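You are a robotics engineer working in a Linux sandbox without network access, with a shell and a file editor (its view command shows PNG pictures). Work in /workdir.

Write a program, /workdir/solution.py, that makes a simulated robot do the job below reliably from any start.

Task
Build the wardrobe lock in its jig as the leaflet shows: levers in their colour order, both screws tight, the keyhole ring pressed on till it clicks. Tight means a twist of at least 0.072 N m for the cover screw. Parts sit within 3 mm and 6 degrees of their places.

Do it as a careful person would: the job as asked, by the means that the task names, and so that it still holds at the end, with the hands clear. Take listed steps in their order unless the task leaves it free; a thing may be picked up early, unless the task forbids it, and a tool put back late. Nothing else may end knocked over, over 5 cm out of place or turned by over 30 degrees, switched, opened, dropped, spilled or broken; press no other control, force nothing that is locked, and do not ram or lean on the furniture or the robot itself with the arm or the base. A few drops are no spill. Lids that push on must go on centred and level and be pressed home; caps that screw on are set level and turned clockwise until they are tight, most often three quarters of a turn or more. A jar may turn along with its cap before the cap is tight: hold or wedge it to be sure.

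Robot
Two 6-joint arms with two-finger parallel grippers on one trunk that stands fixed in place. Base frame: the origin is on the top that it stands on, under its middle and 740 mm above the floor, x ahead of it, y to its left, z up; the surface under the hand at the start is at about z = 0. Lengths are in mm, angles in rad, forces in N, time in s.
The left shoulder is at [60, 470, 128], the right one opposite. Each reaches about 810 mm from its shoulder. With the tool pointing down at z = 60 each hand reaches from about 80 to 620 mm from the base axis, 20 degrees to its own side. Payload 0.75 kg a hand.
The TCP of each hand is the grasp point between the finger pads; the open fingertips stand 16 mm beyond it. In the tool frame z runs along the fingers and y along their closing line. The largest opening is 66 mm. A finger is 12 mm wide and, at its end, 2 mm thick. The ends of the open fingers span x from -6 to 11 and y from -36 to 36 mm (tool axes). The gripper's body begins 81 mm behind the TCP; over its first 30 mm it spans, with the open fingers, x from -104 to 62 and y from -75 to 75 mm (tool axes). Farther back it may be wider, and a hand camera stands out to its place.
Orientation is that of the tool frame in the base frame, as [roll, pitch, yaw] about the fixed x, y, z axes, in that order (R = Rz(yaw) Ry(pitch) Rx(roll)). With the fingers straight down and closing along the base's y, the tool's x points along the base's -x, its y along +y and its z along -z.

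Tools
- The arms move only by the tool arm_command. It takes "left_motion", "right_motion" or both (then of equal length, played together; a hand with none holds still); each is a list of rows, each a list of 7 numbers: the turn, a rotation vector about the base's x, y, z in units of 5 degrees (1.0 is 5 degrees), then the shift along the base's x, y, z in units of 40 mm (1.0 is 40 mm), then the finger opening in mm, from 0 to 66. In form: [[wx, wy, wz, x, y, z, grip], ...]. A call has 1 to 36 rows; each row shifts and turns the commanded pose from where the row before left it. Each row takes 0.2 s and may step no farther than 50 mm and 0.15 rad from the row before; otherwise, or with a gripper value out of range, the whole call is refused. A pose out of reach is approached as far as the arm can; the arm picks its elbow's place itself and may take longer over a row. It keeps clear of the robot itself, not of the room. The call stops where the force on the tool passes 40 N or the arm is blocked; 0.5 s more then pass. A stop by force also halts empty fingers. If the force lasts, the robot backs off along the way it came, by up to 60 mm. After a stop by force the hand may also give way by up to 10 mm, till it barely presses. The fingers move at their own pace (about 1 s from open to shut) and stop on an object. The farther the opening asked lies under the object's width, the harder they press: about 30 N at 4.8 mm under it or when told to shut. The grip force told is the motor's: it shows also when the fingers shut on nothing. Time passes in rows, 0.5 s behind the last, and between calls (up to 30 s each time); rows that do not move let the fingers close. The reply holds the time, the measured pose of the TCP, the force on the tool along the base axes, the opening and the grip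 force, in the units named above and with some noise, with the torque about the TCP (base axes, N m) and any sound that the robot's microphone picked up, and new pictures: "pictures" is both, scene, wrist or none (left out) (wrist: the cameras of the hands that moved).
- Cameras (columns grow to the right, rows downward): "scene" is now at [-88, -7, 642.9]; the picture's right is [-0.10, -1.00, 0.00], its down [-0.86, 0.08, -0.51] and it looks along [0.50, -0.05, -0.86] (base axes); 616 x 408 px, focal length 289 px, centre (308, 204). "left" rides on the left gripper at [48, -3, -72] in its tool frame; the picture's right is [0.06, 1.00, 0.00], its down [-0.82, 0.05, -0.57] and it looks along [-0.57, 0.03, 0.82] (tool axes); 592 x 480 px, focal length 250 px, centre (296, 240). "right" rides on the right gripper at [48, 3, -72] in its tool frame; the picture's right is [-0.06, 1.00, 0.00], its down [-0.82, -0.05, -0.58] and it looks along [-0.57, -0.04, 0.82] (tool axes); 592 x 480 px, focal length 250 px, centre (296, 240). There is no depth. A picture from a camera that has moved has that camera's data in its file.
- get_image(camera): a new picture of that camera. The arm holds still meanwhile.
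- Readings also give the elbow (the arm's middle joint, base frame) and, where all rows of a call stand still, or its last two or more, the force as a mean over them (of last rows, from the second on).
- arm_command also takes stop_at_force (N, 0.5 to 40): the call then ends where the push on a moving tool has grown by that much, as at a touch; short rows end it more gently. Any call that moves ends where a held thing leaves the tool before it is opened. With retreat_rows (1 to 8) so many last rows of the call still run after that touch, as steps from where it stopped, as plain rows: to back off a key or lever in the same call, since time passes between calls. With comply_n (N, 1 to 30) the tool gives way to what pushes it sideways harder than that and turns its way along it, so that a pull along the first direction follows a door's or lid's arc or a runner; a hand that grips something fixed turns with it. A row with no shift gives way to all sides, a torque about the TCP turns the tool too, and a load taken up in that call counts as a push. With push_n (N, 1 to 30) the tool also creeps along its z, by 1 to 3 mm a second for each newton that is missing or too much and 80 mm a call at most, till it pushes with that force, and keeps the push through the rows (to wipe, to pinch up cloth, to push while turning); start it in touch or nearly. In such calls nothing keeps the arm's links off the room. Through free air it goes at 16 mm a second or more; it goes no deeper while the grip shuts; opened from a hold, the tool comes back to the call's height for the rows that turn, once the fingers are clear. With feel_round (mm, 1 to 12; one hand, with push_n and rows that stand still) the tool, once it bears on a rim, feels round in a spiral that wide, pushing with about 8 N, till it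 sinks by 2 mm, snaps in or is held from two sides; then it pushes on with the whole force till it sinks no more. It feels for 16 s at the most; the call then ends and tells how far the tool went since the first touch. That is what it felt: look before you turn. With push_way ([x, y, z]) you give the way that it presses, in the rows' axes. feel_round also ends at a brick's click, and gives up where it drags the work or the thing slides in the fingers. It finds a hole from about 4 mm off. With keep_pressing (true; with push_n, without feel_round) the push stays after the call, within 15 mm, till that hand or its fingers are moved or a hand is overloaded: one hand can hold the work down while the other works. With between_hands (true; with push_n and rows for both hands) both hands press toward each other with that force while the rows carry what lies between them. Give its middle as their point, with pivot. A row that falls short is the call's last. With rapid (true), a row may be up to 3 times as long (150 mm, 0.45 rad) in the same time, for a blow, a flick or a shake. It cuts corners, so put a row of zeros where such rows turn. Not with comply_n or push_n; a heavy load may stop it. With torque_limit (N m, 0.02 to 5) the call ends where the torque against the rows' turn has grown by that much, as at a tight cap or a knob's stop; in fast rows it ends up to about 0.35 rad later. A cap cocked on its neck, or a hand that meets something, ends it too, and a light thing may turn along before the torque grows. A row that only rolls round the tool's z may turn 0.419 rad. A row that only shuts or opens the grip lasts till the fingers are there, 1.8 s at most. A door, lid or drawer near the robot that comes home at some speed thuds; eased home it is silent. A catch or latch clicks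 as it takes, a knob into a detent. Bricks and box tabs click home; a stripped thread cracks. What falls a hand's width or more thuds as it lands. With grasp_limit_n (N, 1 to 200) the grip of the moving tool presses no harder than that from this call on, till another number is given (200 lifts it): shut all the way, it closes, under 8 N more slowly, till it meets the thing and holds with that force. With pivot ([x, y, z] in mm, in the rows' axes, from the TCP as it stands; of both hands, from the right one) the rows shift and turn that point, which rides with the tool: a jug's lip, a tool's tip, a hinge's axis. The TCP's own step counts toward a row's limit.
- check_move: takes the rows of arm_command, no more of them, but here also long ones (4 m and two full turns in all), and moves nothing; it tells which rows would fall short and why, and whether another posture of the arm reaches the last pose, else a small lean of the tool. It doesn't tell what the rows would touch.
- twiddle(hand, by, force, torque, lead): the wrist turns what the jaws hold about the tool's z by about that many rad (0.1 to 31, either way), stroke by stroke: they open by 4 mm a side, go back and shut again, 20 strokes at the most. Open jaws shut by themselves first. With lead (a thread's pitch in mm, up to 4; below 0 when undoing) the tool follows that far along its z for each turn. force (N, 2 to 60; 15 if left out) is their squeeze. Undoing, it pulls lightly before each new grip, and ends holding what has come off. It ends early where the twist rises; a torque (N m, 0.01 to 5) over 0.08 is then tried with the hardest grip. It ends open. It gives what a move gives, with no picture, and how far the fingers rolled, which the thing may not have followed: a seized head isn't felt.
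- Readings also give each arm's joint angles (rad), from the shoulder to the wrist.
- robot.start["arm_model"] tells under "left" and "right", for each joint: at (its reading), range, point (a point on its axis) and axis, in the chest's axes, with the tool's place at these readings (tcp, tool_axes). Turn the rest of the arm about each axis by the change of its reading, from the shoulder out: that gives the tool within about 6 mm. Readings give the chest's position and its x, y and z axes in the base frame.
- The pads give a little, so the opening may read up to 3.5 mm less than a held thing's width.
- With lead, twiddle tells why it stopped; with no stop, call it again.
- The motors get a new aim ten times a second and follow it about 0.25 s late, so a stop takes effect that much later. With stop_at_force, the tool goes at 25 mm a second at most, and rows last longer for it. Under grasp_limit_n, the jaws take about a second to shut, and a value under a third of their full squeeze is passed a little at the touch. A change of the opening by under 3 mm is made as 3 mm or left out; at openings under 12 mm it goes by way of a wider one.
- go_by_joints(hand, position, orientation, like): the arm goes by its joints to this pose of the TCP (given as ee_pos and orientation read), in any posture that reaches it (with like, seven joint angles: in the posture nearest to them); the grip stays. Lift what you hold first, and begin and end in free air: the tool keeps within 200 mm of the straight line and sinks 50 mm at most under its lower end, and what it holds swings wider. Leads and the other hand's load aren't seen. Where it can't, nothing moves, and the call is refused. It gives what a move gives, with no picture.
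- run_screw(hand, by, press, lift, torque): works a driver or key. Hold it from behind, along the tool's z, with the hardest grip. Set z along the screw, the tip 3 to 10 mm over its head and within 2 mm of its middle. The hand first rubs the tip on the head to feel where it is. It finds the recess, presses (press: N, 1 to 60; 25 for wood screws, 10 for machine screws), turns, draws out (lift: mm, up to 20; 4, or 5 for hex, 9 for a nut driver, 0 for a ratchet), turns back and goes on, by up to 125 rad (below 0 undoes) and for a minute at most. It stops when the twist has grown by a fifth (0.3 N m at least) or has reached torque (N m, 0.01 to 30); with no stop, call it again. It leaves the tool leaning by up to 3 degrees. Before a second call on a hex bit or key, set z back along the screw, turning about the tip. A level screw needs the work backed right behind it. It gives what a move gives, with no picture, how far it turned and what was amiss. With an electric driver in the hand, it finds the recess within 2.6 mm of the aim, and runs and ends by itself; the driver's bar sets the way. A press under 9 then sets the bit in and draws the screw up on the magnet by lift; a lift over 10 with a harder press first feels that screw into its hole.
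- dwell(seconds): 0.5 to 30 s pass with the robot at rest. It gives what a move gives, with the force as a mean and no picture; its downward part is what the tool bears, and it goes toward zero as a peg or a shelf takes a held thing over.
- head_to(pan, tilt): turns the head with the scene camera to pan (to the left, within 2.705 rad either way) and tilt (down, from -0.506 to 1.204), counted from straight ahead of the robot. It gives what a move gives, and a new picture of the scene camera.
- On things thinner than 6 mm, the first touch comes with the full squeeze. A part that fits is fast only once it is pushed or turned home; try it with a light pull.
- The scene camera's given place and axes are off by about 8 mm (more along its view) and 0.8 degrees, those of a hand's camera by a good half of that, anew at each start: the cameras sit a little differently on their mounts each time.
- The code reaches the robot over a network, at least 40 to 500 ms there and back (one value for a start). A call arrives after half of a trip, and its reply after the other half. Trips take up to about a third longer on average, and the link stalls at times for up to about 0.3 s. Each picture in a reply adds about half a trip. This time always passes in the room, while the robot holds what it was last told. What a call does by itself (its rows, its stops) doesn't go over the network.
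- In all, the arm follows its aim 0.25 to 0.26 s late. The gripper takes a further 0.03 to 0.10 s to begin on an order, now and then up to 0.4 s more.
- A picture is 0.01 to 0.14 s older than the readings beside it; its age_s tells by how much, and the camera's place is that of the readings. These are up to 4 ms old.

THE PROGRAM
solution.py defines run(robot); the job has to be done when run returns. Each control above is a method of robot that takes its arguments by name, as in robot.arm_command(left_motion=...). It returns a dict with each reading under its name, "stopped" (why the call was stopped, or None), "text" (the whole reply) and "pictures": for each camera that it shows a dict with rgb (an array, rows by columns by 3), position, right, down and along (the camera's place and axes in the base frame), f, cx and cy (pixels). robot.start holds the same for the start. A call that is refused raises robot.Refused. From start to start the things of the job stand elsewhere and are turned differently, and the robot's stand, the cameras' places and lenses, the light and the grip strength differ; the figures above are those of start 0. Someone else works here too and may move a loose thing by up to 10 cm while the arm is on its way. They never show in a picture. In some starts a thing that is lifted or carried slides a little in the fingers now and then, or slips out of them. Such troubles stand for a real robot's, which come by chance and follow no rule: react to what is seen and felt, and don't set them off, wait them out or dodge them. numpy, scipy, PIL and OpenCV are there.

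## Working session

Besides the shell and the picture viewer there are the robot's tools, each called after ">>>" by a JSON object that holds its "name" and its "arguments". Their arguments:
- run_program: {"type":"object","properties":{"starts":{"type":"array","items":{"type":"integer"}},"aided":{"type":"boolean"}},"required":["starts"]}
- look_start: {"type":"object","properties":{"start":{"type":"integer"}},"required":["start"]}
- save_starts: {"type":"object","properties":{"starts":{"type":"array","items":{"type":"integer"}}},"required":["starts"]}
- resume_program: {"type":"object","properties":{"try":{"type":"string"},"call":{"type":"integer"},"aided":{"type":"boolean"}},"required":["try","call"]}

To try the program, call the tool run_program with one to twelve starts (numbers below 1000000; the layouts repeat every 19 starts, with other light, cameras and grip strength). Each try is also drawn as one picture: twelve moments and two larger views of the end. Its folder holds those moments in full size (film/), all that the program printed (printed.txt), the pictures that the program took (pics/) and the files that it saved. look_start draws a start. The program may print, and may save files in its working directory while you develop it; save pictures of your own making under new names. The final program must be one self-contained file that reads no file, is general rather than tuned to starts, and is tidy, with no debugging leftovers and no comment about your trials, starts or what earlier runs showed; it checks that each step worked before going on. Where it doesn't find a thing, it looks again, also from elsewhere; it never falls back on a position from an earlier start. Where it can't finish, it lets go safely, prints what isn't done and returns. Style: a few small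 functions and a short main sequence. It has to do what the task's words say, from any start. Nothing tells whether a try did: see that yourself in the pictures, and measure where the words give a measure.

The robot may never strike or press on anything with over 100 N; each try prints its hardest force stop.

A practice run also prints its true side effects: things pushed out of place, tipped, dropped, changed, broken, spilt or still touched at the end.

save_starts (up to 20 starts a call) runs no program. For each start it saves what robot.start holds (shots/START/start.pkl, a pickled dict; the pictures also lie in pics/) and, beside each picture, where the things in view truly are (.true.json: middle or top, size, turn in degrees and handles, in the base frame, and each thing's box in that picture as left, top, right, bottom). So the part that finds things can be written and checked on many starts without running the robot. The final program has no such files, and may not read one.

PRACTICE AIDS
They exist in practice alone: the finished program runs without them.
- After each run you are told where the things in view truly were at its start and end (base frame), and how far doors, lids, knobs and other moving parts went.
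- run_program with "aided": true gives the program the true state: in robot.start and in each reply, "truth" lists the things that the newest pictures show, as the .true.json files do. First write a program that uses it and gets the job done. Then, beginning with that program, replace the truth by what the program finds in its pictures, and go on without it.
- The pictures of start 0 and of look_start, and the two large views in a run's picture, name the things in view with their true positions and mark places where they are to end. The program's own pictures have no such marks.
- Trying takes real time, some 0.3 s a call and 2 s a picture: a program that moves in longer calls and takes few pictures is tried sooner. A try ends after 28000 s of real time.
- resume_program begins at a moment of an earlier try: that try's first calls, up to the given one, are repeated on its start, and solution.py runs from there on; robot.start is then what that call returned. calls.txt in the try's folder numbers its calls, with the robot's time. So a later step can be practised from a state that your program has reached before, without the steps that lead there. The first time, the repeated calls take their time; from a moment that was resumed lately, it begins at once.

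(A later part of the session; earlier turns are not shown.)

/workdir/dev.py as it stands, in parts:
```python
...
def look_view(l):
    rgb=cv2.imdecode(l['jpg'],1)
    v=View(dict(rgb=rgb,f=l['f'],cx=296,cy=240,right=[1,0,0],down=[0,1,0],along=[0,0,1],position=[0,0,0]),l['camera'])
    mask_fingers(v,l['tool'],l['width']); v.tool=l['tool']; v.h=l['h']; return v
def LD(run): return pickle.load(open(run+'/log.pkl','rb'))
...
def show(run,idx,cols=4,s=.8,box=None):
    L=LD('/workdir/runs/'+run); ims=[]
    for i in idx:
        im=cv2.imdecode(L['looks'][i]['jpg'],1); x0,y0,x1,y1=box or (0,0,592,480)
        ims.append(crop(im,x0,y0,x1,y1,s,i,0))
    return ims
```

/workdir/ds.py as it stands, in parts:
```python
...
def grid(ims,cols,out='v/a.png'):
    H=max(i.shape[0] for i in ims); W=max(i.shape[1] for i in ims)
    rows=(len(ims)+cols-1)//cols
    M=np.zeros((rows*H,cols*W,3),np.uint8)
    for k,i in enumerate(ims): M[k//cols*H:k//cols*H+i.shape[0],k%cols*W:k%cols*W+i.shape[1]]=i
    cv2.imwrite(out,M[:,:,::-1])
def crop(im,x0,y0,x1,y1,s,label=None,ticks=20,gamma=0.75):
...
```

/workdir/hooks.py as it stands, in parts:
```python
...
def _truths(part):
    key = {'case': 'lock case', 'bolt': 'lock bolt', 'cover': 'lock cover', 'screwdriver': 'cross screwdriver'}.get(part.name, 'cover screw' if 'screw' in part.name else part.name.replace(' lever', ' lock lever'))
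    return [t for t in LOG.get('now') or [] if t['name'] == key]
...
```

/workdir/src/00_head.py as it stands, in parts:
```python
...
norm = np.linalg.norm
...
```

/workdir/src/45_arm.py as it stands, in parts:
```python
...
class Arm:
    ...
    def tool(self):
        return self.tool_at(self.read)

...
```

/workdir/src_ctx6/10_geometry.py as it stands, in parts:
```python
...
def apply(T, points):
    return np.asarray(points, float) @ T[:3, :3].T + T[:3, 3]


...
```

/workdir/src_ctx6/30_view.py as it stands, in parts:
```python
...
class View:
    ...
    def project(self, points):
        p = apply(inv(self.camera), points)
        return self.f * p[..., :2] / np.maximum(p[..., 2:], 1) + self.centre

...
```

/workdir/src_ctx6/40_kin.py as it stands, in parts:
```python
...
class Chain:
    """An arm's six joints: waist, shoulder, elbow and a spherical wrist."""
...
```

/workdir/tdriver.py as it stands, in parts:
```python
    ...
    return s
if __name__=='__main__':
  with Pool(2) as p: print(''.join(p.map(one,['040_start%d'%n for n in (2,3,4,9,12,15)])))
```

```bash
cd /workdir; cat > n.sh <<'EOF'
#!/bin/bash
# n.sh run from-pattern [exclude] [count]
awk "/$2/{f=1} f" runs/$1/notes.txt | grep -v "${3:-XXXX}" | sed 's/  */ /g; s/\[ /[/g; s/ \]/]/g; s/stopped in row.*the torque grew.*/TQ/; s/the force on the tool passed its limit at/FORCE/; s/(the readings are from.*//; s/approached as far as the arm can//' | cut -c1-170 | head -${4:-1000}
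EOF
chmod +x n.sh; ./n.sh 043_start15 survey "settle\|held" 40; echo; ./n.sh 043_start18 "done key" "settle\|held\|miss" 60
```

```text
58/21 ==== done survey
63/23 inspect case 0.89 0.79 [3.8 -1. 0.5]
63/23 plan right 0.17 -8.00
65/24 hover 0.84 607 [-0.1 -0.1 0.4]
72/24 grip 0.20 57.10 [0.3 -1.3 0.1]
80/26 seated 0.17 0.12 [0.8 -1.3 0.] [-0.2 -1. -0.4] [([316, 9, 25], -91, 25)]
84/28 inspect case 0.89 0.19 [7.9 -11.3 -1.5]
88/30 inspect case 0.41 0.22 [72.2 -220.7 1.7]
115/42 inspect case 0.79 0.37 [7. 0.2 -0.7]
119/44 inspect case 0.59 0.29 [6. 0.4 -0.3]
124/46 inspect case 0.42 0.22 [83.2 -178.6 -18.]
152/58 inspect case 0.85 0.39 [6.7 -0.9 -0.8]
157/60 inspect case 0.39 0.26 [75.3 -202.1 -6.8]
157/60 inspect case 0.43 0.00 [276.6 10.2 3.5]
163/62 inspect case 0.40 0.24 [189.4 125.9 -11.6]
197/77 inspect case 0.85 0.41 [7.4 -1. 4.8]
201/79 inspect case 0.66 0.11 [-385.7 257.2 -11.4]
207/81 inspect case 0.42 0.22 [193.8 -119.4 0.3]
213/83 inspect case 0.40 0.22 [189.9 71.1 0.]
220/85 inspect case 0.40 0.32 [221.7 -17.2 0.5]

128/35 ==== done key barrel
132/37 inspect cover 0.79 0.83 [-2. -3.7 -1.7]
132/37 plan right 1.00 -0.00
134/38 hover 0.87 272 [0.3 0.3 0.3]
139/38 grip 0.63 56.80 [0.1 -0.1 -0.3]
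147/40 seated 0.79 0.79 [0.1 0.1 -1.2] [-0.1 -0.7 0.3] [([313, 6, 12], -90, 23)]
147/40 ==== done cover
172/51 inspect first screw 0.68 0.52 [0.3 -2.8 0.6]
172/51 plan left 7.90 45.00
174/52 hover 0.39 69 [-1.9 -0.6 -0.1]
186/54 again first screw 0.53 [0.4 -2.6 0.8]
186/54 plan left 9.92 45.00
188/55 hover 0.40 69 [-2. -0.9 0.]
198/57 again first screw 0.50 [0.7 -2.8 0.5]
198/57 plan left 11.28 45.00
200/58 hover 0.40 68 [-2.2 -0.6 -0.1]
209/60 again first screw 0.49 [0.4 -2.9 -0.2]
209/60 plan left 13.08 45.00
211/61 hover 0.40 67 [-2.6 -0.7 0.1]
220/63 again first screw 0.51 [0.4 -3.1 -0.1]
220/63 plan left 13.49 45.00
222/64 hover 0.39 67 [-5.2 -0.8 0.]
232/66 again first screw 0.52 [0.5 -2.5 0.5]
232/66 plan left 14.39 45.00
234/67 hover 0.39 66 [-4. -1. 0.1]
243/69 again first screw 0.52 [0.4 -3.5 -0.8]
243/69 plan left 15.53 45.00
245/70 hover 0.34 67 [-3.4 -0.2 0.]
249/72 again first screw 0.49 [0.4 -2.8 0.1]
249/72 plan left 15.83 65.00
251/73 hover 0.47 77 [-0.1 0.3 0.1]
```

```bash
cd /workdir && ./n.sh 043_start15 "grip 0.20" "" 6; ./n.sh 043_start18 "grip 0.63" "" 6;  ./n.sh 043_start3 "done key" "settle\|miss" 60; python - <<'EOF'
from dev import *
for r,a,b in (('043_start15',71,78),('043_start18',138,145)):
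    for m in LD('runs/'+r)['moves']:
        if a<=m[0]<=b: print(m[0],m[2],m[3],m[5],m[7],m[8])
grid(show('043_start15',[24,25,28],s=.7)+show('043_start18',[38,39,52],s=.7),3)
EOF
```

```text
72/24 grip 0.20 57.10 [0.3 -1.3 0.1]
74/24 !! arm_command stopped in row 8 (right hand): the held thing left the tool; the commanded pose is now the measured one []
75/25 held 0.26 335 [-0.2 0.8 -0.2 1.2 1. -0.]
80/26 seated 0.17 0.12 [0.8 -1.3 0.] [-0.2 -1. -0.4] [([316, 9, 25], -91, 25)]
84/28 inspect case 0.89 0.19 [7.9 -11.3 -1.5]
88/30 inspect case 0.41 0.22 [72.2 -220.7 1.7]
109/32 grip 0.63 10.80 [-1.3 -1.1 -1.6]
112/33 held 0.73 59 [0.3 0.3 0.1 0. 0. -0.1]
112/33 miss [-0.9 0. 20.2]
119/33 settle 7 [-0.3 -0. 3.3]
120/34 held 0.74 58 [0. 0.1 0. 0.3 -0.1 -0.1]
120/34 miss [-0.1 0.1 22.9]
155/49 ==== done key barrel
160/51 inspect cover 0.88 0.86 [1.6 -0.2 -1.1]
160/51 plan right 0.58 -0.00
162/52 hover 0.93 272 [0.1 -0.1 0.2]
166/52 grip 0.44 56.90 [0.2 -0.4 -0.4]
168/52 !! arm_command stopped in row 5 (right hand): the held thing left the tool; the commanded pose is now the measured one []
168/52 )) heard: thud
169/53 held 0.21 153 [-0.4 0.5 -0.3 0.3 0.3 1.]
174/54 seated 0.79 0.79 [-0.1 0. -2.3] [0.3 -0.4 0.1] [([361, -190, 20], -96, 14)]
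174/54 ==== done cover
200/65 inspect first screw 0.73 0.59 [-0.2 0.1 0.8]
200/65 plan right 3.28 40.00
202/66 hover 0.60 65 [1.3 -0. 0.1]
207/66 grip -0.14 7.90 [-0.2 0.5 0.2]
211/67 held 0.57 25 [-0.3 -0. -0.2 0. -0. -0.]
214/68 held 0.70 24 [-0.3 -0. -0.2 -0. 0.1 0.]
216/69 [([234, -29, 45], -7, 0)]
216/69 lower 6.77 -0.16 [-0.3 0.8] [2.1 3.4 4.6]
221/70 seated 0.59 0.59 [-0.7 0.3 3.7] [-0.1 -0.2 0.] [([462, -295, 4], -47, 75), ([235, -29, 40], -8, 0)]
221/70 plan right 0.74 -0.00
223/71 hover 0.69 61 [0.4 0.3 0.1]
227/71 grip -0.98 7.50 [-0.1 -0.9 0.9]
230/72 held 0.63 28 [-0.4 0.4 0. 0. -0.1 -0.]
233/73 held 0.66 27 [-0.1 -0. -0. -0.1 0.2 -0.]
235/74 [([237, -31, 40], -8, 1)]
235/74 lower 4.93 -1.08 [0.8 -2.1] [-0.7 -0.3 3.]
240/75 seated 0.71 0.46 [0.4 -1.3 5.4] [-0.4 0.1 -0.] [([462, -295, 4], -47, 75), ([237, -30, 40], -9, 0)]
240/75 plan right 0.56 -0.00
242/76 hover 0.73 61 [-0.3 -0.1 -0.1]
246/76 grip -0.69 7.90 [-0.8 -1.4 0.9]
249/77 held 0.63 29 [0.7 -0.3 -0.1 -0.2 0.2 -0.]
252/77 !! arm_command stopped in row 8 (right hand): the held thing left the tool; the commanded pose is now the measured one []
253/78 held 0.94 1 [0.5 -0.1 -0.1 -0. -0.1 0.]
258/79 seated 0.69 0.46 [-0.8 1.2 3.5] [-0.1 -0.2 -0.] [([462, -295, 4], -47, 75), ([235, -28, 40], -25, 0)]
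258/79 plan right 0.99 -0.00
260/80 hover 0.70 61 [0.1 -0.4 -0.]
264/80 grip -0.87 7.60 [0.8 -1. 0.9]
267/81 held 0.57 28 [-0.2 -0.1 0. -0.2 0. -0.]
269/82 held 0.60 31 [0.2 0.2 -0.1 -0. -0.1 -0.]
271/83 [([236, -31, 40], -27, 0)]
271/83 lower 4.13 -1.49 [0.4 -0.9] [-1.7 -1.5 1.8]
276/84 seated 0.64 0.41 [0.1 -0.9 5.8] [-0.2 -0.1 -0.1] [([462, -295, 4], -47, 75), ([236, -31, 40], -27, 0)]
71 True [ 0.96  0.78  0.98 -0.03  1.24  0.17] [-7.1, -9.4, -2.8] 66.0 0.1
72 True [ 0.96  0.78  0.98 -0.03  1.24  0.17] [8.0, 11.5, 5.3] 57.1 32.6
73 True [ 0.96  0.74  0.89 -0.02  1.36  0.17] [0.1, -0.5, -9.8] 57.1 31.5
74 False [ 1.17  0.59  1.28  0.05  1.16 -0.4 ] [2.6, 7.2, 3.0] 0.0 24.5
76 True [ 1.17  0.57  1.16  0.04  1.32 -0.38] [-3.6, -7.5, -5.0] 0.0 24.7
77 True [ 1.17  0.57  1.16  0.04  1.32 -0.38] [2.7, 5.9, 3.3] 61.5 0.3
78 True [ 1.17  0.54  1.01  0.04  1.47 -0.37] [0.3, 0.6, -7.6] 61.5 0.0
138 True [ 0.7   0.4   1.64  0.04  1.08 -0.81] [2.6, 0.5, -1.4] 65.5 0.1
139 True [ 0.7   0.4   1.64  0.04  1.08 -0.81] [2.5, 0.9, -0.4] 56.8 33.3
140 True [ 0.7   0.33  1.57  0.04  1.19 -0.81] [1.2, 1.0, -8.9] 56.8 33.0
141 False [ 1.19  0.66  1.09  0.03  1.37 -0.37] [4.0, 11.7, 3.9] 0.0 22.1
143 True [ 1.19  0.63  0.97  0.03  1.52 -0.36] [-2.3, -8.1, -5.9] 0.0 22.3
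144 True [ 1.19  0.63  0.97  0.03  1.52 -0.36] [0.2, 0.1, -2.0] 62.3 0.1
145 True [ 1.19  0.62  0.8   0.03  1.68 -0.37] [-2.3, -6.4, -7.1] 62.3 0.1
```

View /workdir/v/a.png

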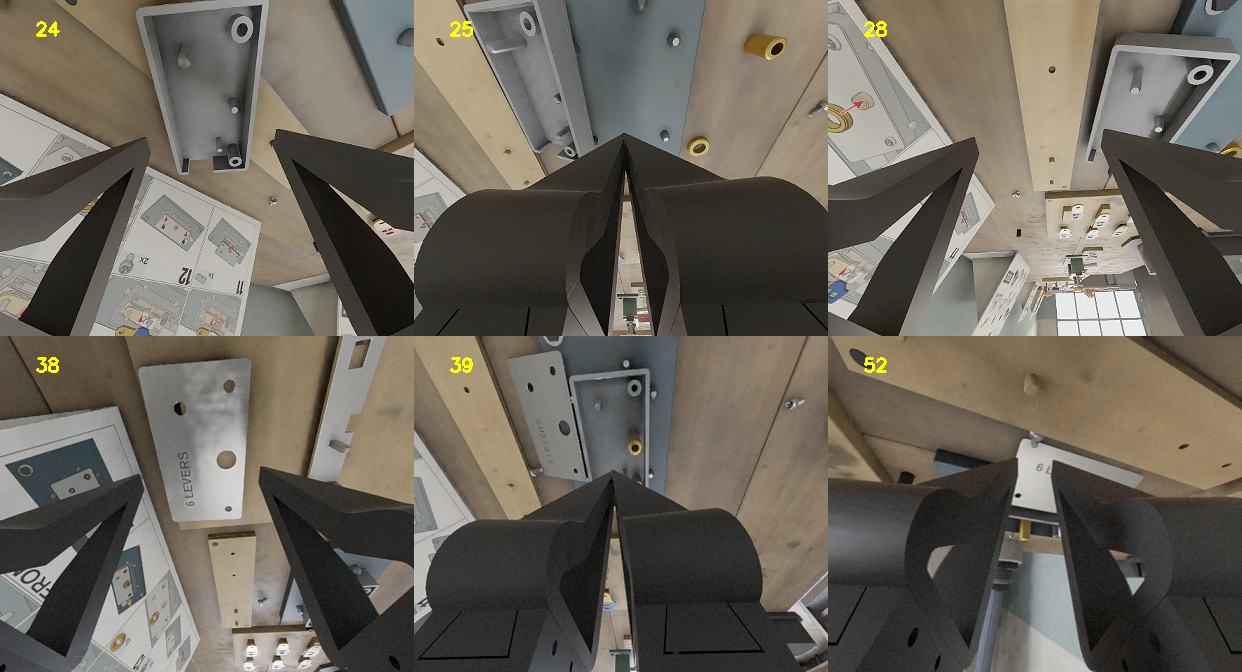

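```bash
cd /workdir && for r in runs/04[0-3]_*; do echo "$r grips $(grep -c ' grip' $r/notes.txt) : $(grep 'left the tool' $r/notes.txt | sed 's/ .*row \([0-9]*\).*/ row\1/' | tr '\n' ';')"; done; ./n.sh 043_start4 "done cover" "settle\|miss\| held 0" 150
```

```text
runs/040_start12 grips 8 : 304/83 row6;
runs/040_start15 grips 9 : 231/61 row4;
runs/040_start2 grips 6 : 
runs/040_start3 grips 8 : 
runs/040_start4 grips 8 : 
runs/040_start9 grips 8 : 
runs/041_start15 grips 4 : 
runs/041_start3 grips 4 : 
runs/041_start4 grips 4 : 
runs/041_start7 grips 0 : 
runs/041_start9 grips 0 : 
runs/042_start15 grips 10 : 426/113 row1;
runs/042_start18 grips 10 : 
runs/042_start3 grips 8 : 
runs/042_start4 grips 9 : 76/25 row1;
runs/042_start7 grips 12 : 163/44 row9;165/45 row1;
runs/042_start8 grips 8 : 
runs/043_start10 grips 5 : 
runs/043_start15 grips 1 : 74/24 row8;
runs/043_start18 grips 3 : 141/38 row10;
runs/043_start3 grips 7 : 168/52 row5;252/77 row8;
runs/043_start4 grips 13 : 149/41 row5;423/106 row7;
runs/043_start7 grips 10 : 
154/42 ==== done cover
181/54 inspect first screw 0.76 0.60 [1.9 -0.1 0.5]
181/54 plan left 2.65 40.00
183/55 hover 0.65 64 [0.1 0.6 -0.2]
192/55 grip 0.62 7.90 [-0.6 -0.2 0.]
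202/59 [([188, 21, 44], -2, 1)]
202/59 lower 2.27 2.27 [0.8 0.4] [1.6 -2.5 4.6]
207/60 seated 0.76 0.76 [-0.8 0.9 1.4] [0.1 -0. -0.] [([188, 21, 40], -3, 2)]
207/60 plan left 0.00 -0.00
209/61 hover 0.74 62 [0. 0.6 -0.]
219/61 grip 0.28 7.80 [2.3 0.9 -0.5]
239/64 eased 0.04
240/64 eased 1.96
241/64 twisted 1.27
242/64 twisted 1.11
243/64 twisted 0.71
244/65 [([188, 60, 40], 5, 0)]
244/65 lower 0 0.71 [1.1 -1.9] [1.5 -7.5 16.6]
258/68 eased -0.17
259/68 eased 1.23
260/68 twisted 0.30
261/68 twisted 0.09
262/69 [([187, 61, 40], 9, 7)]
262/69 lower 0 0.09 [0.4 -1.9] [1.9 -10.2 16.6]
270/71 eased 0.58
271/71 eased 0.89
272/71 twisted 0.43
273/71 twisted 0.32
274/71 twisted 0.21
275/72 [([188, 65, 42], 10, 12)]
275/72 lower 0 0.21 [2.1 0.1] [-1.3 1.9 9.6]
292/75 eased -1.15
293/75 eased 0.87
294/75 twisted 0.18
295/76 [([187, 65, 42], 10, 12)]
295/76 lower 0 0.18 [1.9 -0.1] [0.5 4.7 7.3]
300/77 seated 0.27 0.25 [-0.7 1.2 -0.8] [-0. -0. 0.] [([360, 75, 4], -166, 79), ([179, 80, 19], -1, 180)]
304/79 inspect first screw 0.76 0.38 [73.6 35.7 -16.2]
308/81 inspect first screw 0.70 0.65 [2.9 -0.6 0.4]
308/81 plan left 15.73 75.00
310/82 hover 0.74 78 [-0.3 0.5 0.2]
319/82 grip 0.50 7.80 [-0.1 0.7 -0.4]
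320/82 relay 2.88 [106.6 116. 1.4]
331/84 again first screw 0.65 [2.1 0.5 0.3]
331/84 plan left 2.66 40.00
333/85 hover 0.69 63 [0.1 -0.1 -0.2]
338/85 grip 0.61 7.70 [-0.5 1.9 -0.5]
347/88 [([187, 18, 48], 25, 31)]
347/88 lower 1.05 6.86 [-1.6 -1.6] [3.3 -5.6 12.8]
353/91 [([193, 20, 44], 26, 35)]
353/91 lower 1.20 1.95 [1.8 -0.1] [1.9 -3.3 6.2]
358/92 seated 0.59 0.00 [-1.1 -0.5 2.8] [0.2 -0. -0.] [([194, 21, 42], 22, 26), ([179, 80, 19], -1, 180)]
358/92 plan right 0.00 -0.00
361/93 hover 0.65 58 [5.4 0.1 -0.]
369/93 grip -0.61 8.00 [1.7 -0.2 2.2]
376/94 !! arm_command None ['right hand out of reach, : row 4 (row 4: joint 5 at its end (1 is at the shoulder); short by 9.0 mm and 0.0 rad)']
391/98 [([192, 14, 51], 14, 38)]
391/98 lower 0 3.78 [1.3 0.7] [0.2 3.1 4.2]
408/103 [([190, 15, 51], 14, 38)]
408/103 lower 0 3.13 [0.5 1.] [2.8 7.5 3.4]
423/106 !! arm_command stopped in row 7 (right hand): the held thing left the tool; the commanded pose is now the measured one []
429/108 seated 0.50 0.00 [-0.6 -1.2 -0.4] [0.1 0.2 -0.] [([137, 5, 4], 33, 75), ([179, 80, 19], -1, 180)]
429/108 plan left 0.00 -0.00
432/109 hover 0.53 61 [-1.2 -1.5 -0.]
439/109 grip 0.14 0.00 [-0.5 2.3 -0.5]
445/111 again first screw 0.45 [4.5 -0.4 -0.5]
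445/111 plan left 5.62 45.00
447/112 hover 0.70 67 [-2.2 0.2 0.1]
457/114 again first screw 0.71 [1.8 0.1 -0.1]
457/114 plan left 7.08 -55.00
459/115 hover 0.72 23 [-0.1 1. 0.]
470/117 again first screw 0.67 [1.9 0.5 0.8]
470/117 plan left 9.48 45.00
472/118 hover 0.74 67 [-0.8 0.4 -0.1]
482/120 again first screw 0.75 [1.7 -0. -0.2]
482/120 plan left 9.71 -55.00
484/121 hover 0.72 33 [-0.7 -0. -0.]
494/123 again first screw 0.70 [2. 0.1 -0.4]
494/123 plan left 9.05 45.00
496/124 hover 0.74 65 [0.3 -0.2 0.2]
504/124 grip 2.64 7.80 [-1.4 -0.8 -2.2]
523/127 eased 2.05
524/128 [([189, 62, 42], -131, 4)]
524/128 lower 0 3.55 [0.7 0.3] [-0.2 -6.8 7.8]
532/130 eased 2.10
533/131 [([188, 61, 42], -131, 3)]
533/131 lower 0 3.60 [-0. -0.] [-0.5 2.7 5.]
552/135 eased 2.30
553/136 [([188, 61, 42], -136, 1)]
553/136 lower 0 3.80 [-1.1 0.1] [-0.3 -2.3 4.]
559/138 eased 1.78
560/139 [([188, 62, 42], -135, 1)]
560/139 lower 0 3.28 [-0.1 0.8] [-0.5 -5.1 6.7]
568/142 eased 1.15
569/142 eased 3.16
570/142 twisted 2.60
571/142 twisted 2.39
572/142 twisted 2.08
573/143 [([189, 62, 42], -137, 1)]
573/143 lower 0 2.08 [1.6 0.9] [-0.5 2.2 13.1]
592/146 eased 1.20
593/146 eased 3.19
594/146 twisted 2.32
595/146 twisted 2.02
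596/146 twisted 1.42
597/147 [([188, 62, 42], -139, 3)]
597/147 lower 0 1.42 [1.1 0.4] [-0.2 -0.6 12.6]
604/149 eased 0.31
605/149 eased 2.23
606/149 twisted 0.93
607/149 twisted 0.84
608/149 twisted 0.54
609/150 [([189, 63, 42], -140, 9)]
609/150 lower 0 0.54 [2. 0.9] [-0.3 -5.7 15.7]
618/152 eased 5.10
619/153 [([186, 58, 51], -143, 32)]
619/153 lower 0 6.60 [0.5 -1.2] [-0.2 -2.5 4.9]
627/155 eased -0.12
628/155 eased -0.01
629/156 [([186, 60, 45], -143, 32)]
629/156 lower 0 -0.51 [-0. 1.] [0.3 -3. 5.4]
638/158 eased 0.74
639/158 eased 1.35
640/158 twisted -2.04
641/159 [([186, 60, 42], -143, 32)]
641/159 lower 0 -2.04 [1.1 1.1] [-0.6 4.6 2.1]
642/159 relay 2.67 [97.9 32.6 1.4]
651/161 again first screw 0.66 [2.9 1.1 -0.1]
651/161 plan left 2.67 40.00
653/162 hover 0.62 63 [0.3 -0.1 0.2]
660/162 grip 0.64 7.80 [-1.2 1. 0.1]
668/165 [([187, 20, 43], -15, 1)]
668/165 lower 1.70 1.58 [-0.1 0.5] [1.4 -2.8 5.3]
673/166 seated 0.76 0.76 [-1. 0.5 -0.9] [0.3 -0.1 0.1] [([187, 21, 40], -15, 0), ([179, 80, 19], -1, 180)]
673/166 plan left 0.00 -0.00
675/167 hover 0.66 62 [-1.1 2.9 -0.]
679/167 grip 0.49 7.90 [1.4 -1.6 -0.3]
686/169 eased -0.49
687/169 eased 0.21
688/170 [([185, 65, 42], -12, 24)]
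688/170 lower 0 -0.29 [-0.5 0.9] [2.5 -8.7 7.7]
713/174 eased 1.70
714/174 eased 1.49
715/174 twisted -0.07
716/175 [([187, 65, 42], -13, 24)]
716/175 lower 0 -0.07 [0.9 0.6] [-1.9 4.5 7.3]
737/179 eased 5.00
738/180 [([186, 64, 49], -13, 24)]
738/180 lower 0 6.50 [1.1 0.6] [-1.8 3.5 3.1]
765/184 eased 2.99
```

```bash
cd /workdir && grep -B7 -A8 "left the tool" runs/042_start4/notes.txt runs/042_start7/notes.txt -h | cut -c1-130; grep -B3 -A8 -m1 "left the tool" runs/043_start4/notes.txt | cut -c1-130; sed -n 73,76p runs/043_start15/calls.txt | cut -c1-900; grep -h " held 0" runs/04[023]_*/notes.txt | tr -d '[]' | awk '$4>150 {m=0; for(i=5;i<=7;i++) if ($i*$i>m) m=$i*$i; a=0; for(i=8;i<=10;i++) if ($i*$i>a) a=$i*$i; if (m>2 || a>9) print}'
```

```text
0/-1 variant 2
62/22 ==== done survey
67/24 inspect case 0.88 0.86 [2.2 0.4 0.4]
67/24  plan right 0.11 -0.00
69/25  hover 0.85 640 [-0.4  0.3  0.1]
70/25   settle 1 [ 0.4 -0.3  0.1]
74/25  grip 0.36 57.10 [ 1.5 -1.4 -1.3]
76/25    !! arm_command stopped in row 1 (right hand): the held thing left the tool; the commanded pose is now the measured one []
77/26  held 0.17 327 [-9.7  0.6  1.3  0.3 23.9 -0.6]
82/27 seated 0.09 0.07 [-0.5 -0.9  0.2] [-0.5 -0.  -1.3] [([79, -140, 15], 21, 0)]
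86/29 inspect case 0.88 0.84 [2.2 0.4 0.1]
86/29  plan right 0.15 -0.00
88/30  hover 0.84 641 [ 0.  -0.3  0.3]
91/30   settle 3 [ 0.5 -0.9  1.2]
94/30  grip -0.18 57.10 [0.2 0.5 0.3]
97/31  held 0.80 601 [-0.   0.1 -0.1 -0.1 -0.   0.1]
--
152/42 inspect cover 0.84 0.89 [ 1.7 -2.8 -1.9]
152/42  plan right 0.20 -0.00
154/43  hover 0.90 272 [ 0.   0.2 -0.1]
156/43   settle 2 [ 0.2 -0.1  0. ]
159/43  grip -0.05 56.90 [ 0.6 -0.3  0. ]
162/44  held 0.88 246 [-0.   0.1  0.2  0.  -0.1 -0.3]
162/44  miss [-1.4 -1.3 19.8 -1.6 -1.4 19.9]
163/44    !! arm_command stopped in row 9 (right hand): the held thing left the tool; the commanded pose is now the measured one [
164/45  held 0.54 160 [ 1.9  1.7 -3.7 -8.4 11.6  1.3]
165/45    !! arm_command stopped in row 1 (right hand): the held thing left the tool; the commanded pose is now the measured one [
169/46 seated 0.91 0.91 [-1.2 -1.2  1.3] [-0.3  0.   2.5] [([253, -30, 34], -87, 0)]
169/46 ==== done cover
173/48 inspect first screw 0.63 0.31 [ -64.2 -245.3    0.7]
178/50 inspect first screw 0.68 0.68 [ 3.8 -1.9  0.9]
178/50  plan left 1.89 40.00
180/51  hover 0.28 65 [ 9.5 -0.7  0.1]
184/53 again first screw 0.35 [ 26.8 130.2  -1.2]
189/55 inspect first screw 0.63 0.18 [ -45.6 -161.9   -0.6]
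147/40   settle 8 [-0.1  0.3  3.5]
148/41  held 0.83 246 [ 0.  -0.   0.  -0.   0.1  0. ]
148/41  miss [ 0.   0.  18.8 -0.  -0.  18.6]
149/41    !! arm_command stopped in row 5 (right hand): the held thing left the tool; the commanded pose is now the measured one [
149/41  lower 2.30 2.85 [-14.4   2.7 -13.9   3.2] [-4.7  9.5  4.7]
154/42 seated 0.87 0.87 [1.1 0.1 0. ] [-0.1  0.3 -0.8] [([205, 20, 34], -91, 0)]
154/42 ==== done cover
181/54 inspect first screw 0.76 0.60 [ 1.9 -0.1  0.5]
181/54  plan left 2.65 40.00
183/55  hover 0.65 64 [ 0.1  0.6 -0.2]
189/55   settle 6 [ 0.3 -0.  -0.6]
192/55  grip 0.62 7.90 [-0.6 -0.2  0. ]
73 255.4 s arm_command
74 258.2 s arm_command
75 258.4 s get_image
76 260.1 s arm_command
81/27  held 0.75 606 -0.8 -0.1  0.3 -0.3  3.9  0.1
89/29  held 0.81 590 -0.7 -0.   0.2 -0.2  3.4  0.2
77/26  held 0.17 327 -9.7  0.6  1.3  0.3 23.9 -0.6
164/45  held 0.54 160  1.9  1.7 -3.7 -8.4 11.6  1.3
82/27  held 0.72 600 -0.7  0.   0.2 -0.   4.2 -0.1
147/41  held 0.88 244  0.5 -0.1  2.1 -4.2 -6.8  0.4
```

```bash
cd /workdir && ./n.sh 043_start7 "done cover" "settle\|miss\|twisted\|inspect" 75; python - <<'EOF'
from dev import *
grid(show('043_start4',[62,64,65,68,69,71,72,75],box=(236,160,356,270),s=3)+show('043_start4',[84,85,86,87],box=(236,120,356,230),s=3),4)
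EOF
```

```text
171/45 ==== done cover
196/56 plan left 5.65 45.00
198/57 hover 0.70 65 [-0.6 1.2 0.1]
206/57 grip 1.96 7.80 [-0.6 -2.8 -2.4]
209/58 held 0.82 26 [3.6 0.9 -2.2 0.8 -4.6 -0.]
212/59 held 0.69 26 [-0. 0. -0.1 -0.1 0.2 0.]
214/60 [([237, -28, 43], 87, 7)]
214/60 lower 0 0.35 [1.3 0.4] [0. -2.6 5.]
219/61 seated 0.76 0.76 [0.3 0.8 -0.1] [0.4 -0. 0.] [([169, -20, 4], 116, 75), ([238, -28, 40], 86, 1)]
219/61 plan right 0.20 -0.00
222/62 hover 0.59 64 [0.3 0.8 -0.]
226/62 grip -0.84 10.30 [0.3 -0.5 0.7]
232/64 again first screw 0.28 [32.3 12.8 9.8]
270/80 plan right 2.67 45.00
272/81 hover 0.61 67 [0.1 0.1 0.2]
279/81 grip 2.06 7.80 [-0.9 -1.2 -1.6]
282/82 held 0.66 23 [-0.4 0.1 -0.3 0. 0. 0.]
285/83 held 0.73 21 [0. 0.1 -0. 0. 0. -0.]
286/83 eased 2.87
287/84 [([238, 12, 42], 173, 1), ([237, -28, 40], 86, 1)]
287/84 lower 0 4.37 [0.8 -0.1] [-1.3 -16.3 5.3]
289/85 held 0.63 23 [0. 0. -0. 0. 0. -0.]
295/86 held 0.73 22 [0.1 0.1 0.1 -0. -0. -0.]
302/87 held 0.72 22 [0. 0.1 0. -0. 0. -0.]
303/87 eased 4.32
304/88 [([237, 12, 43], 173, 2), ([237, -28, 40], 86, 1)]
304/88 lower 0 5.82 [0. 0.8] [-0.6 -4.8 3.3]
306/89 held 0.62 22 [-0.3 -0.1 -0.2 0.1 -0. -0.1]
309/90 held 0.72 22 [0.2 0.1 0.2 -0. -0. 0.]
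317/91 held 0.73 22 [0. 0.1 0. 0. 0. -0.]
318/91 eased 2.69
319/92 [([237, 12, 41], 173, 1), ([237, -28, 40], 86, 1)]
319/92 lower 0 4.19 [-0.2 1.] [-0.7 5.2 4.7]
321/93 held 0.62 22 [-0.2 -0.1 -0.1 0.1 0. -0.1]
323/94 held 0.72 22 [0.1 0.1 0.1 0. -0. -0.]
324/94 eased 2.96
325/95 [([238, 11, 42], 173, 1), ([237, -28, 40], 85, 1)]
325/95 lower 0 4.46 [0.3 -0.6] [-1.4 16. 8.6]
327/96 held 0.63 23 [-0.1 -0.1 -0.1 0.1 0.1 -0.1]
334/97 held 0.67 23 [-0. -0. -0.1 0. 0.1 0.]
336/98 held 0.72 21 [0.3 0.1 0.2 -0.1 0. 0.]
337/98 eased 1.13
338/98 eased 3.03
342/99 [([239, 12, 40], 169, 5), ([238, -28, 40], 85, 3)]
342/99 lower 0 0.03 [1.9 0.7] [-1.3 -5.6 10.9]
344/100 held 0.58 26 [0.3 -0. 0.2 0. 0. 0.]
346/101 held 0.69 26 [0.8 -0.1 0.6 -0.1 -0.1 0.]
348/102 held 0.70 26 [0. -0. 0. -0.1 -0. 0.1]
349/102 eased 0.66
350/102 eased 1.46
354/103 [([238, 13, 40], 169, 6), ([238, -28, 40], 84, 3)]
354/103 lower 0 0.07 [1.3 0.2] [0.3 -5.2 10.9]
356/104 held 0.64 26 [0.1 0. 0.1 -0.1 -0. 0.]
363/105 held 0.68 26 [-0. -0.1 0. -0.1 0.1 0.]
364/105 eased 3.92
365/106 [([237, 12, 45], 169, 6), ([238, -28, 40], 84, 3)]
365/106 lower 0 5.42 [-0.8 0.2] [0. 4.5 4.2]
367/107 held 0.62 26 [0.1 0. 0. -0.1 -0. 0.]
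377/108 held 0.68 26 [-0.1 -0.1 -0. -0.1 0. 0.1]
378/108 eased 2.47
379/109 [([236, 13, 43], 169, 6), ([238, -28, 40], 84, 3)]
379/109 lower 0 3.97 [-0.3 0.3] [-0.3 3. 4.3]
381/110 held 0.61 25 [0. 0.1 0. -0. -0. 0.]
389/111 held 0.67 26 [-0. -0.1 0. -0.1 0. 0.]
392/112 held 0.66 25 [0. 0. 0. -0.1 0. 0.]
393/112 eased 2.99
394/113 [([237, 12, 44], 169, 6), ([238, -28, 40], 84, 3)]
394/113 lower 0 4.49 [-0. -0.1] [-1.4 6.5 4.3]
396/114 held 0.61 26 [0. 0.1 -0. -0. -0. -0.]
399/115 held 0.64 26 [-0. -0. -0. -0. -0. 0.]
400/115 eased -0.71
401/115 eased 1.29
405/116 [([238, 12, 40], 168, 6), ([238, -28, 40], 84, 2)]
405/116 lower 0 0.38 [1.4 -0.] [0.8 4.8 14.8]
406/116 relay 2.69 [136.4 46.8 1.5]
```

View /workdir/v/a.png

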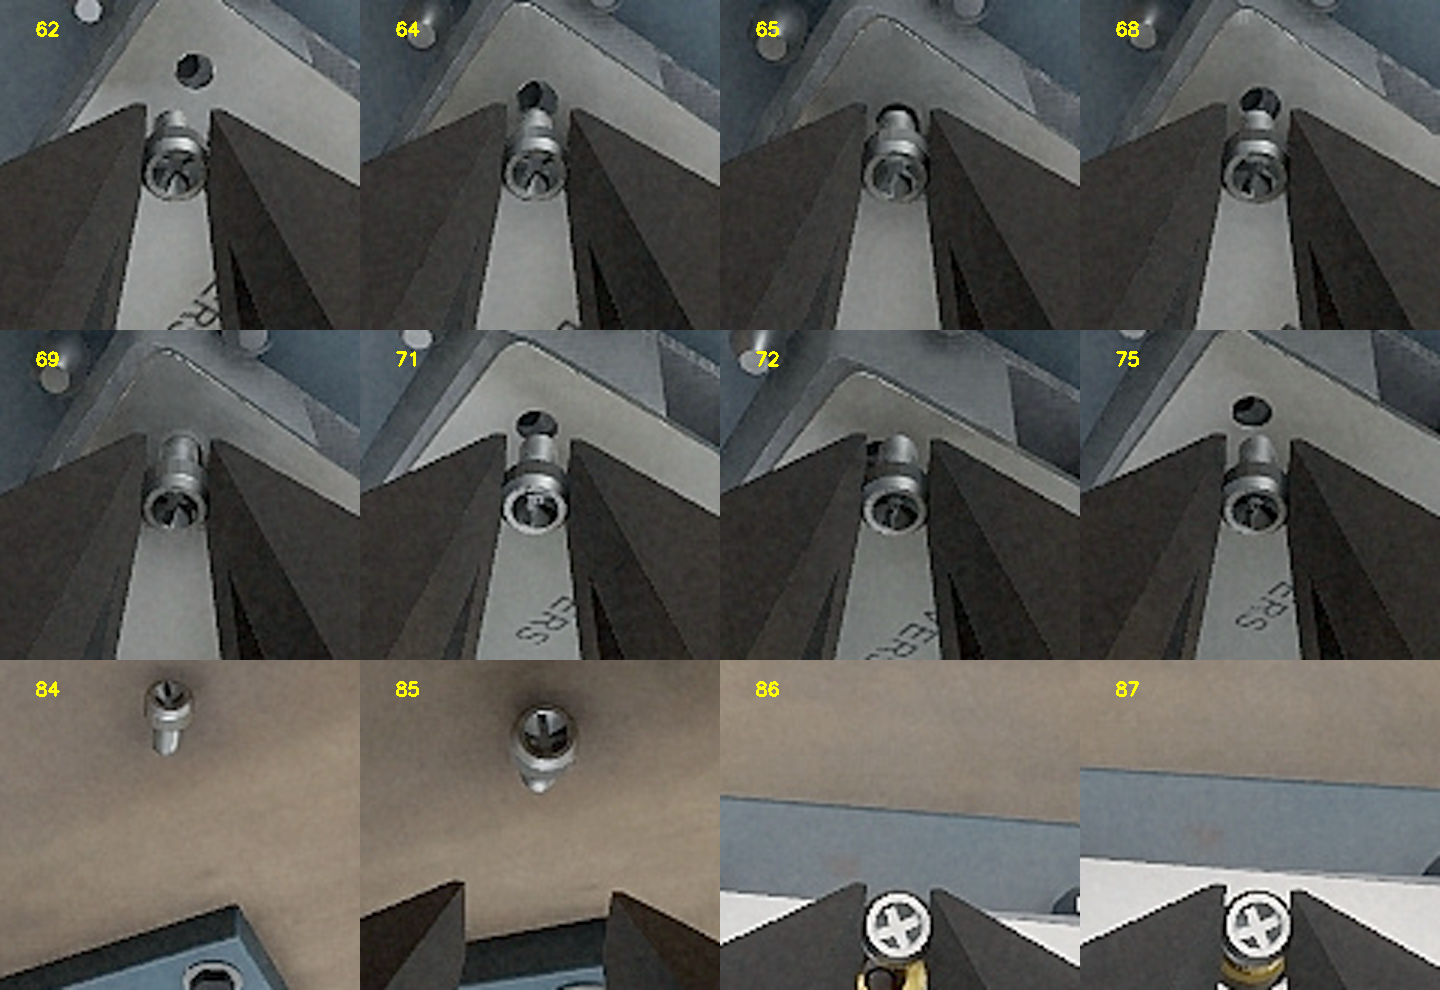

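```bash
cd /workdir && cat > tscrew2.py <<'EOF'
from dev import *
import re
def cases():
    out=[]
    for run in sorted(glob.glob('runs/04[023]_*')):
        L=LD(run); prev=None
        for n in L['notes']:
            m=re.match(r'\d+/(\d+)\s+held',n)
            if not m: continue
            l=L['looks'][int(m.group(1))]
            if not 7<l['width']<9: continue
            g=apply(l['tool'],(3.3,0,14)); ts=[t for t in l['truth'] or [] if t['name']=='cover screw' and norm(np.array(t['centre'])-g)<14]
            if not ts or l['truth'] is L['looks'][int(m.group(1))-1]['truth']: continue
            key=(ts[0]['tilt']//2,ts[0]['yaw']//6)
            if key!=prev: out.append((run,int(m.group(1)),l,ts[0]))
            prev=key
    return out
if __name__=='__main__':
    C=cases(); pickle.dump(C,open('v/held.pkl','wb')); print(len(C))
    ims=[]
    for run,i,l,t in C:
        v=look_view(l); u=v.project(apply(l['tool'],(3.3,0,15))).astype(int)
        c=crop(v.rgb,u[0]-24,u[1]-30,u[0]+24,u[1]+26,3,None,0)
        cv2.putText(c,'%d p%d t%d'%(len(ims),np.degrees(np.arctan2(l['tool'][2,0],-l['tool'][2,2])),t['tilt']),(2,12),0,.45,(255,255,0),1); ims.append(c)
    grid(ims[:70],10)
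    L=LD('runs/041_start9'); ch=Chain(L['start'],'right')
    for tag,aim,read,f,tq in L['K']:
        if tag[1]=='down' and tag[0] in(0,-40): print(tag,'%.1f %.1f'%(ch.tool(aim)[2,3],ch.tool(read)[2,3]),ch.tool(read)[:2,3],f)
EOF
python tscrew2.py | head -26
```

```text
164
(0, 'down', 12) 40.0 40.0 [251.4 -61.8] [0.43, 1.79, 5.37]
(0, 'down', 9) 37.0 36.6 [251.5 -61.6] [0.42, 1.83, 5.13]
(0, 'down', 6) 34.0 33.7 [251.2 -62.7] [-0.52, 0.84, 4.96]
(0, 'down', 3) 31.0 30.7 [251.5 -62.2] [0.03, 1.69, 5.25]
(0, 'down', 0) 28.0 29.5 [251.3 -61.9] [-0.41, 1.24, 7.58]
(0, 'down', -3) 25.0 29.5 [251.3 -61.9] [0.87, 5.26, 17.39]
(0, 'down', -6) 22.0 29.5 [251.2 -62. ] [-0.34, 2.6, 20.94]
(0, 'down', -9) 19.0 29.5 [251.2 -62. ] [-2.38, -2.28, 24.5]
(0, 'down', -12) 16.0 29.5 [251.1 -62. ] [-3.3, -3.67, 28.72]
(0, 'down', -15) 13.0 29.6 [251.1 -62. ] [-3.67, -4.87, 33.26]
(-40, 'down', 12) 38.4 38.9 [247.2 -71.7] [-0.48, 1.77, 6.01]
(-40, 'down', 9) 35.4 35.5 [247.4 -71.7] [-0.81, 2.09, 6.24]
(-40, 'down', 6) 32.4 32.3 [247.3 -71.7] [-1.52, 2.18, 6.05]
(-40, 'down', 3) 29.4 30.1 [247.5 -71.8] [-2.41, 0.06, 5.92]
(-40, 'down', 0) 26.4 29.9 [247.3 -71.6] [-4.7, -2.62, 11.5]
(-40, 'down', -3) 23.4 30.0 [247.5 -71.4] [-6.95, -6.51, 16.8]
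(-40, 'down', -6) 20.4 30.2 [248.  -70.8] [-8.81, -9.57, 20.8]
(-40, 'down', -9) 17.4 30.9 [249.  -69.9] [-8.22, -12.71, 25.27]
(-40, 'down', -12) 14.4 31.0 [249.4 -69.4] [-7.31, -18.36, 30.21]
(-40, 'down', 12) 38.4 38.5 [243.2 -63.2] [-0.93, 2.04, 5.18]
(-40, 'down', 9) 35.4 35.9 [243.2 -63.1] [-1.85, 1.58, 6.91]
(-40, 'down', 6) 32.4 35.9 [243.2 -63.1] [-2.76, 1.19, 10.12]
(-40, 'down', 3) 29.4 35.9 [243.1 -63. ] [-4.62, -0.84, 14.15]
(-40, 'down', 0) 26.4 35.9 [243. -63.] [-6.15, -2.66, 17.95]
(-40, 'down', -3) 23.4 35.8 [242.9 -63. ] [-7.39, -4.69, 21.99]
```

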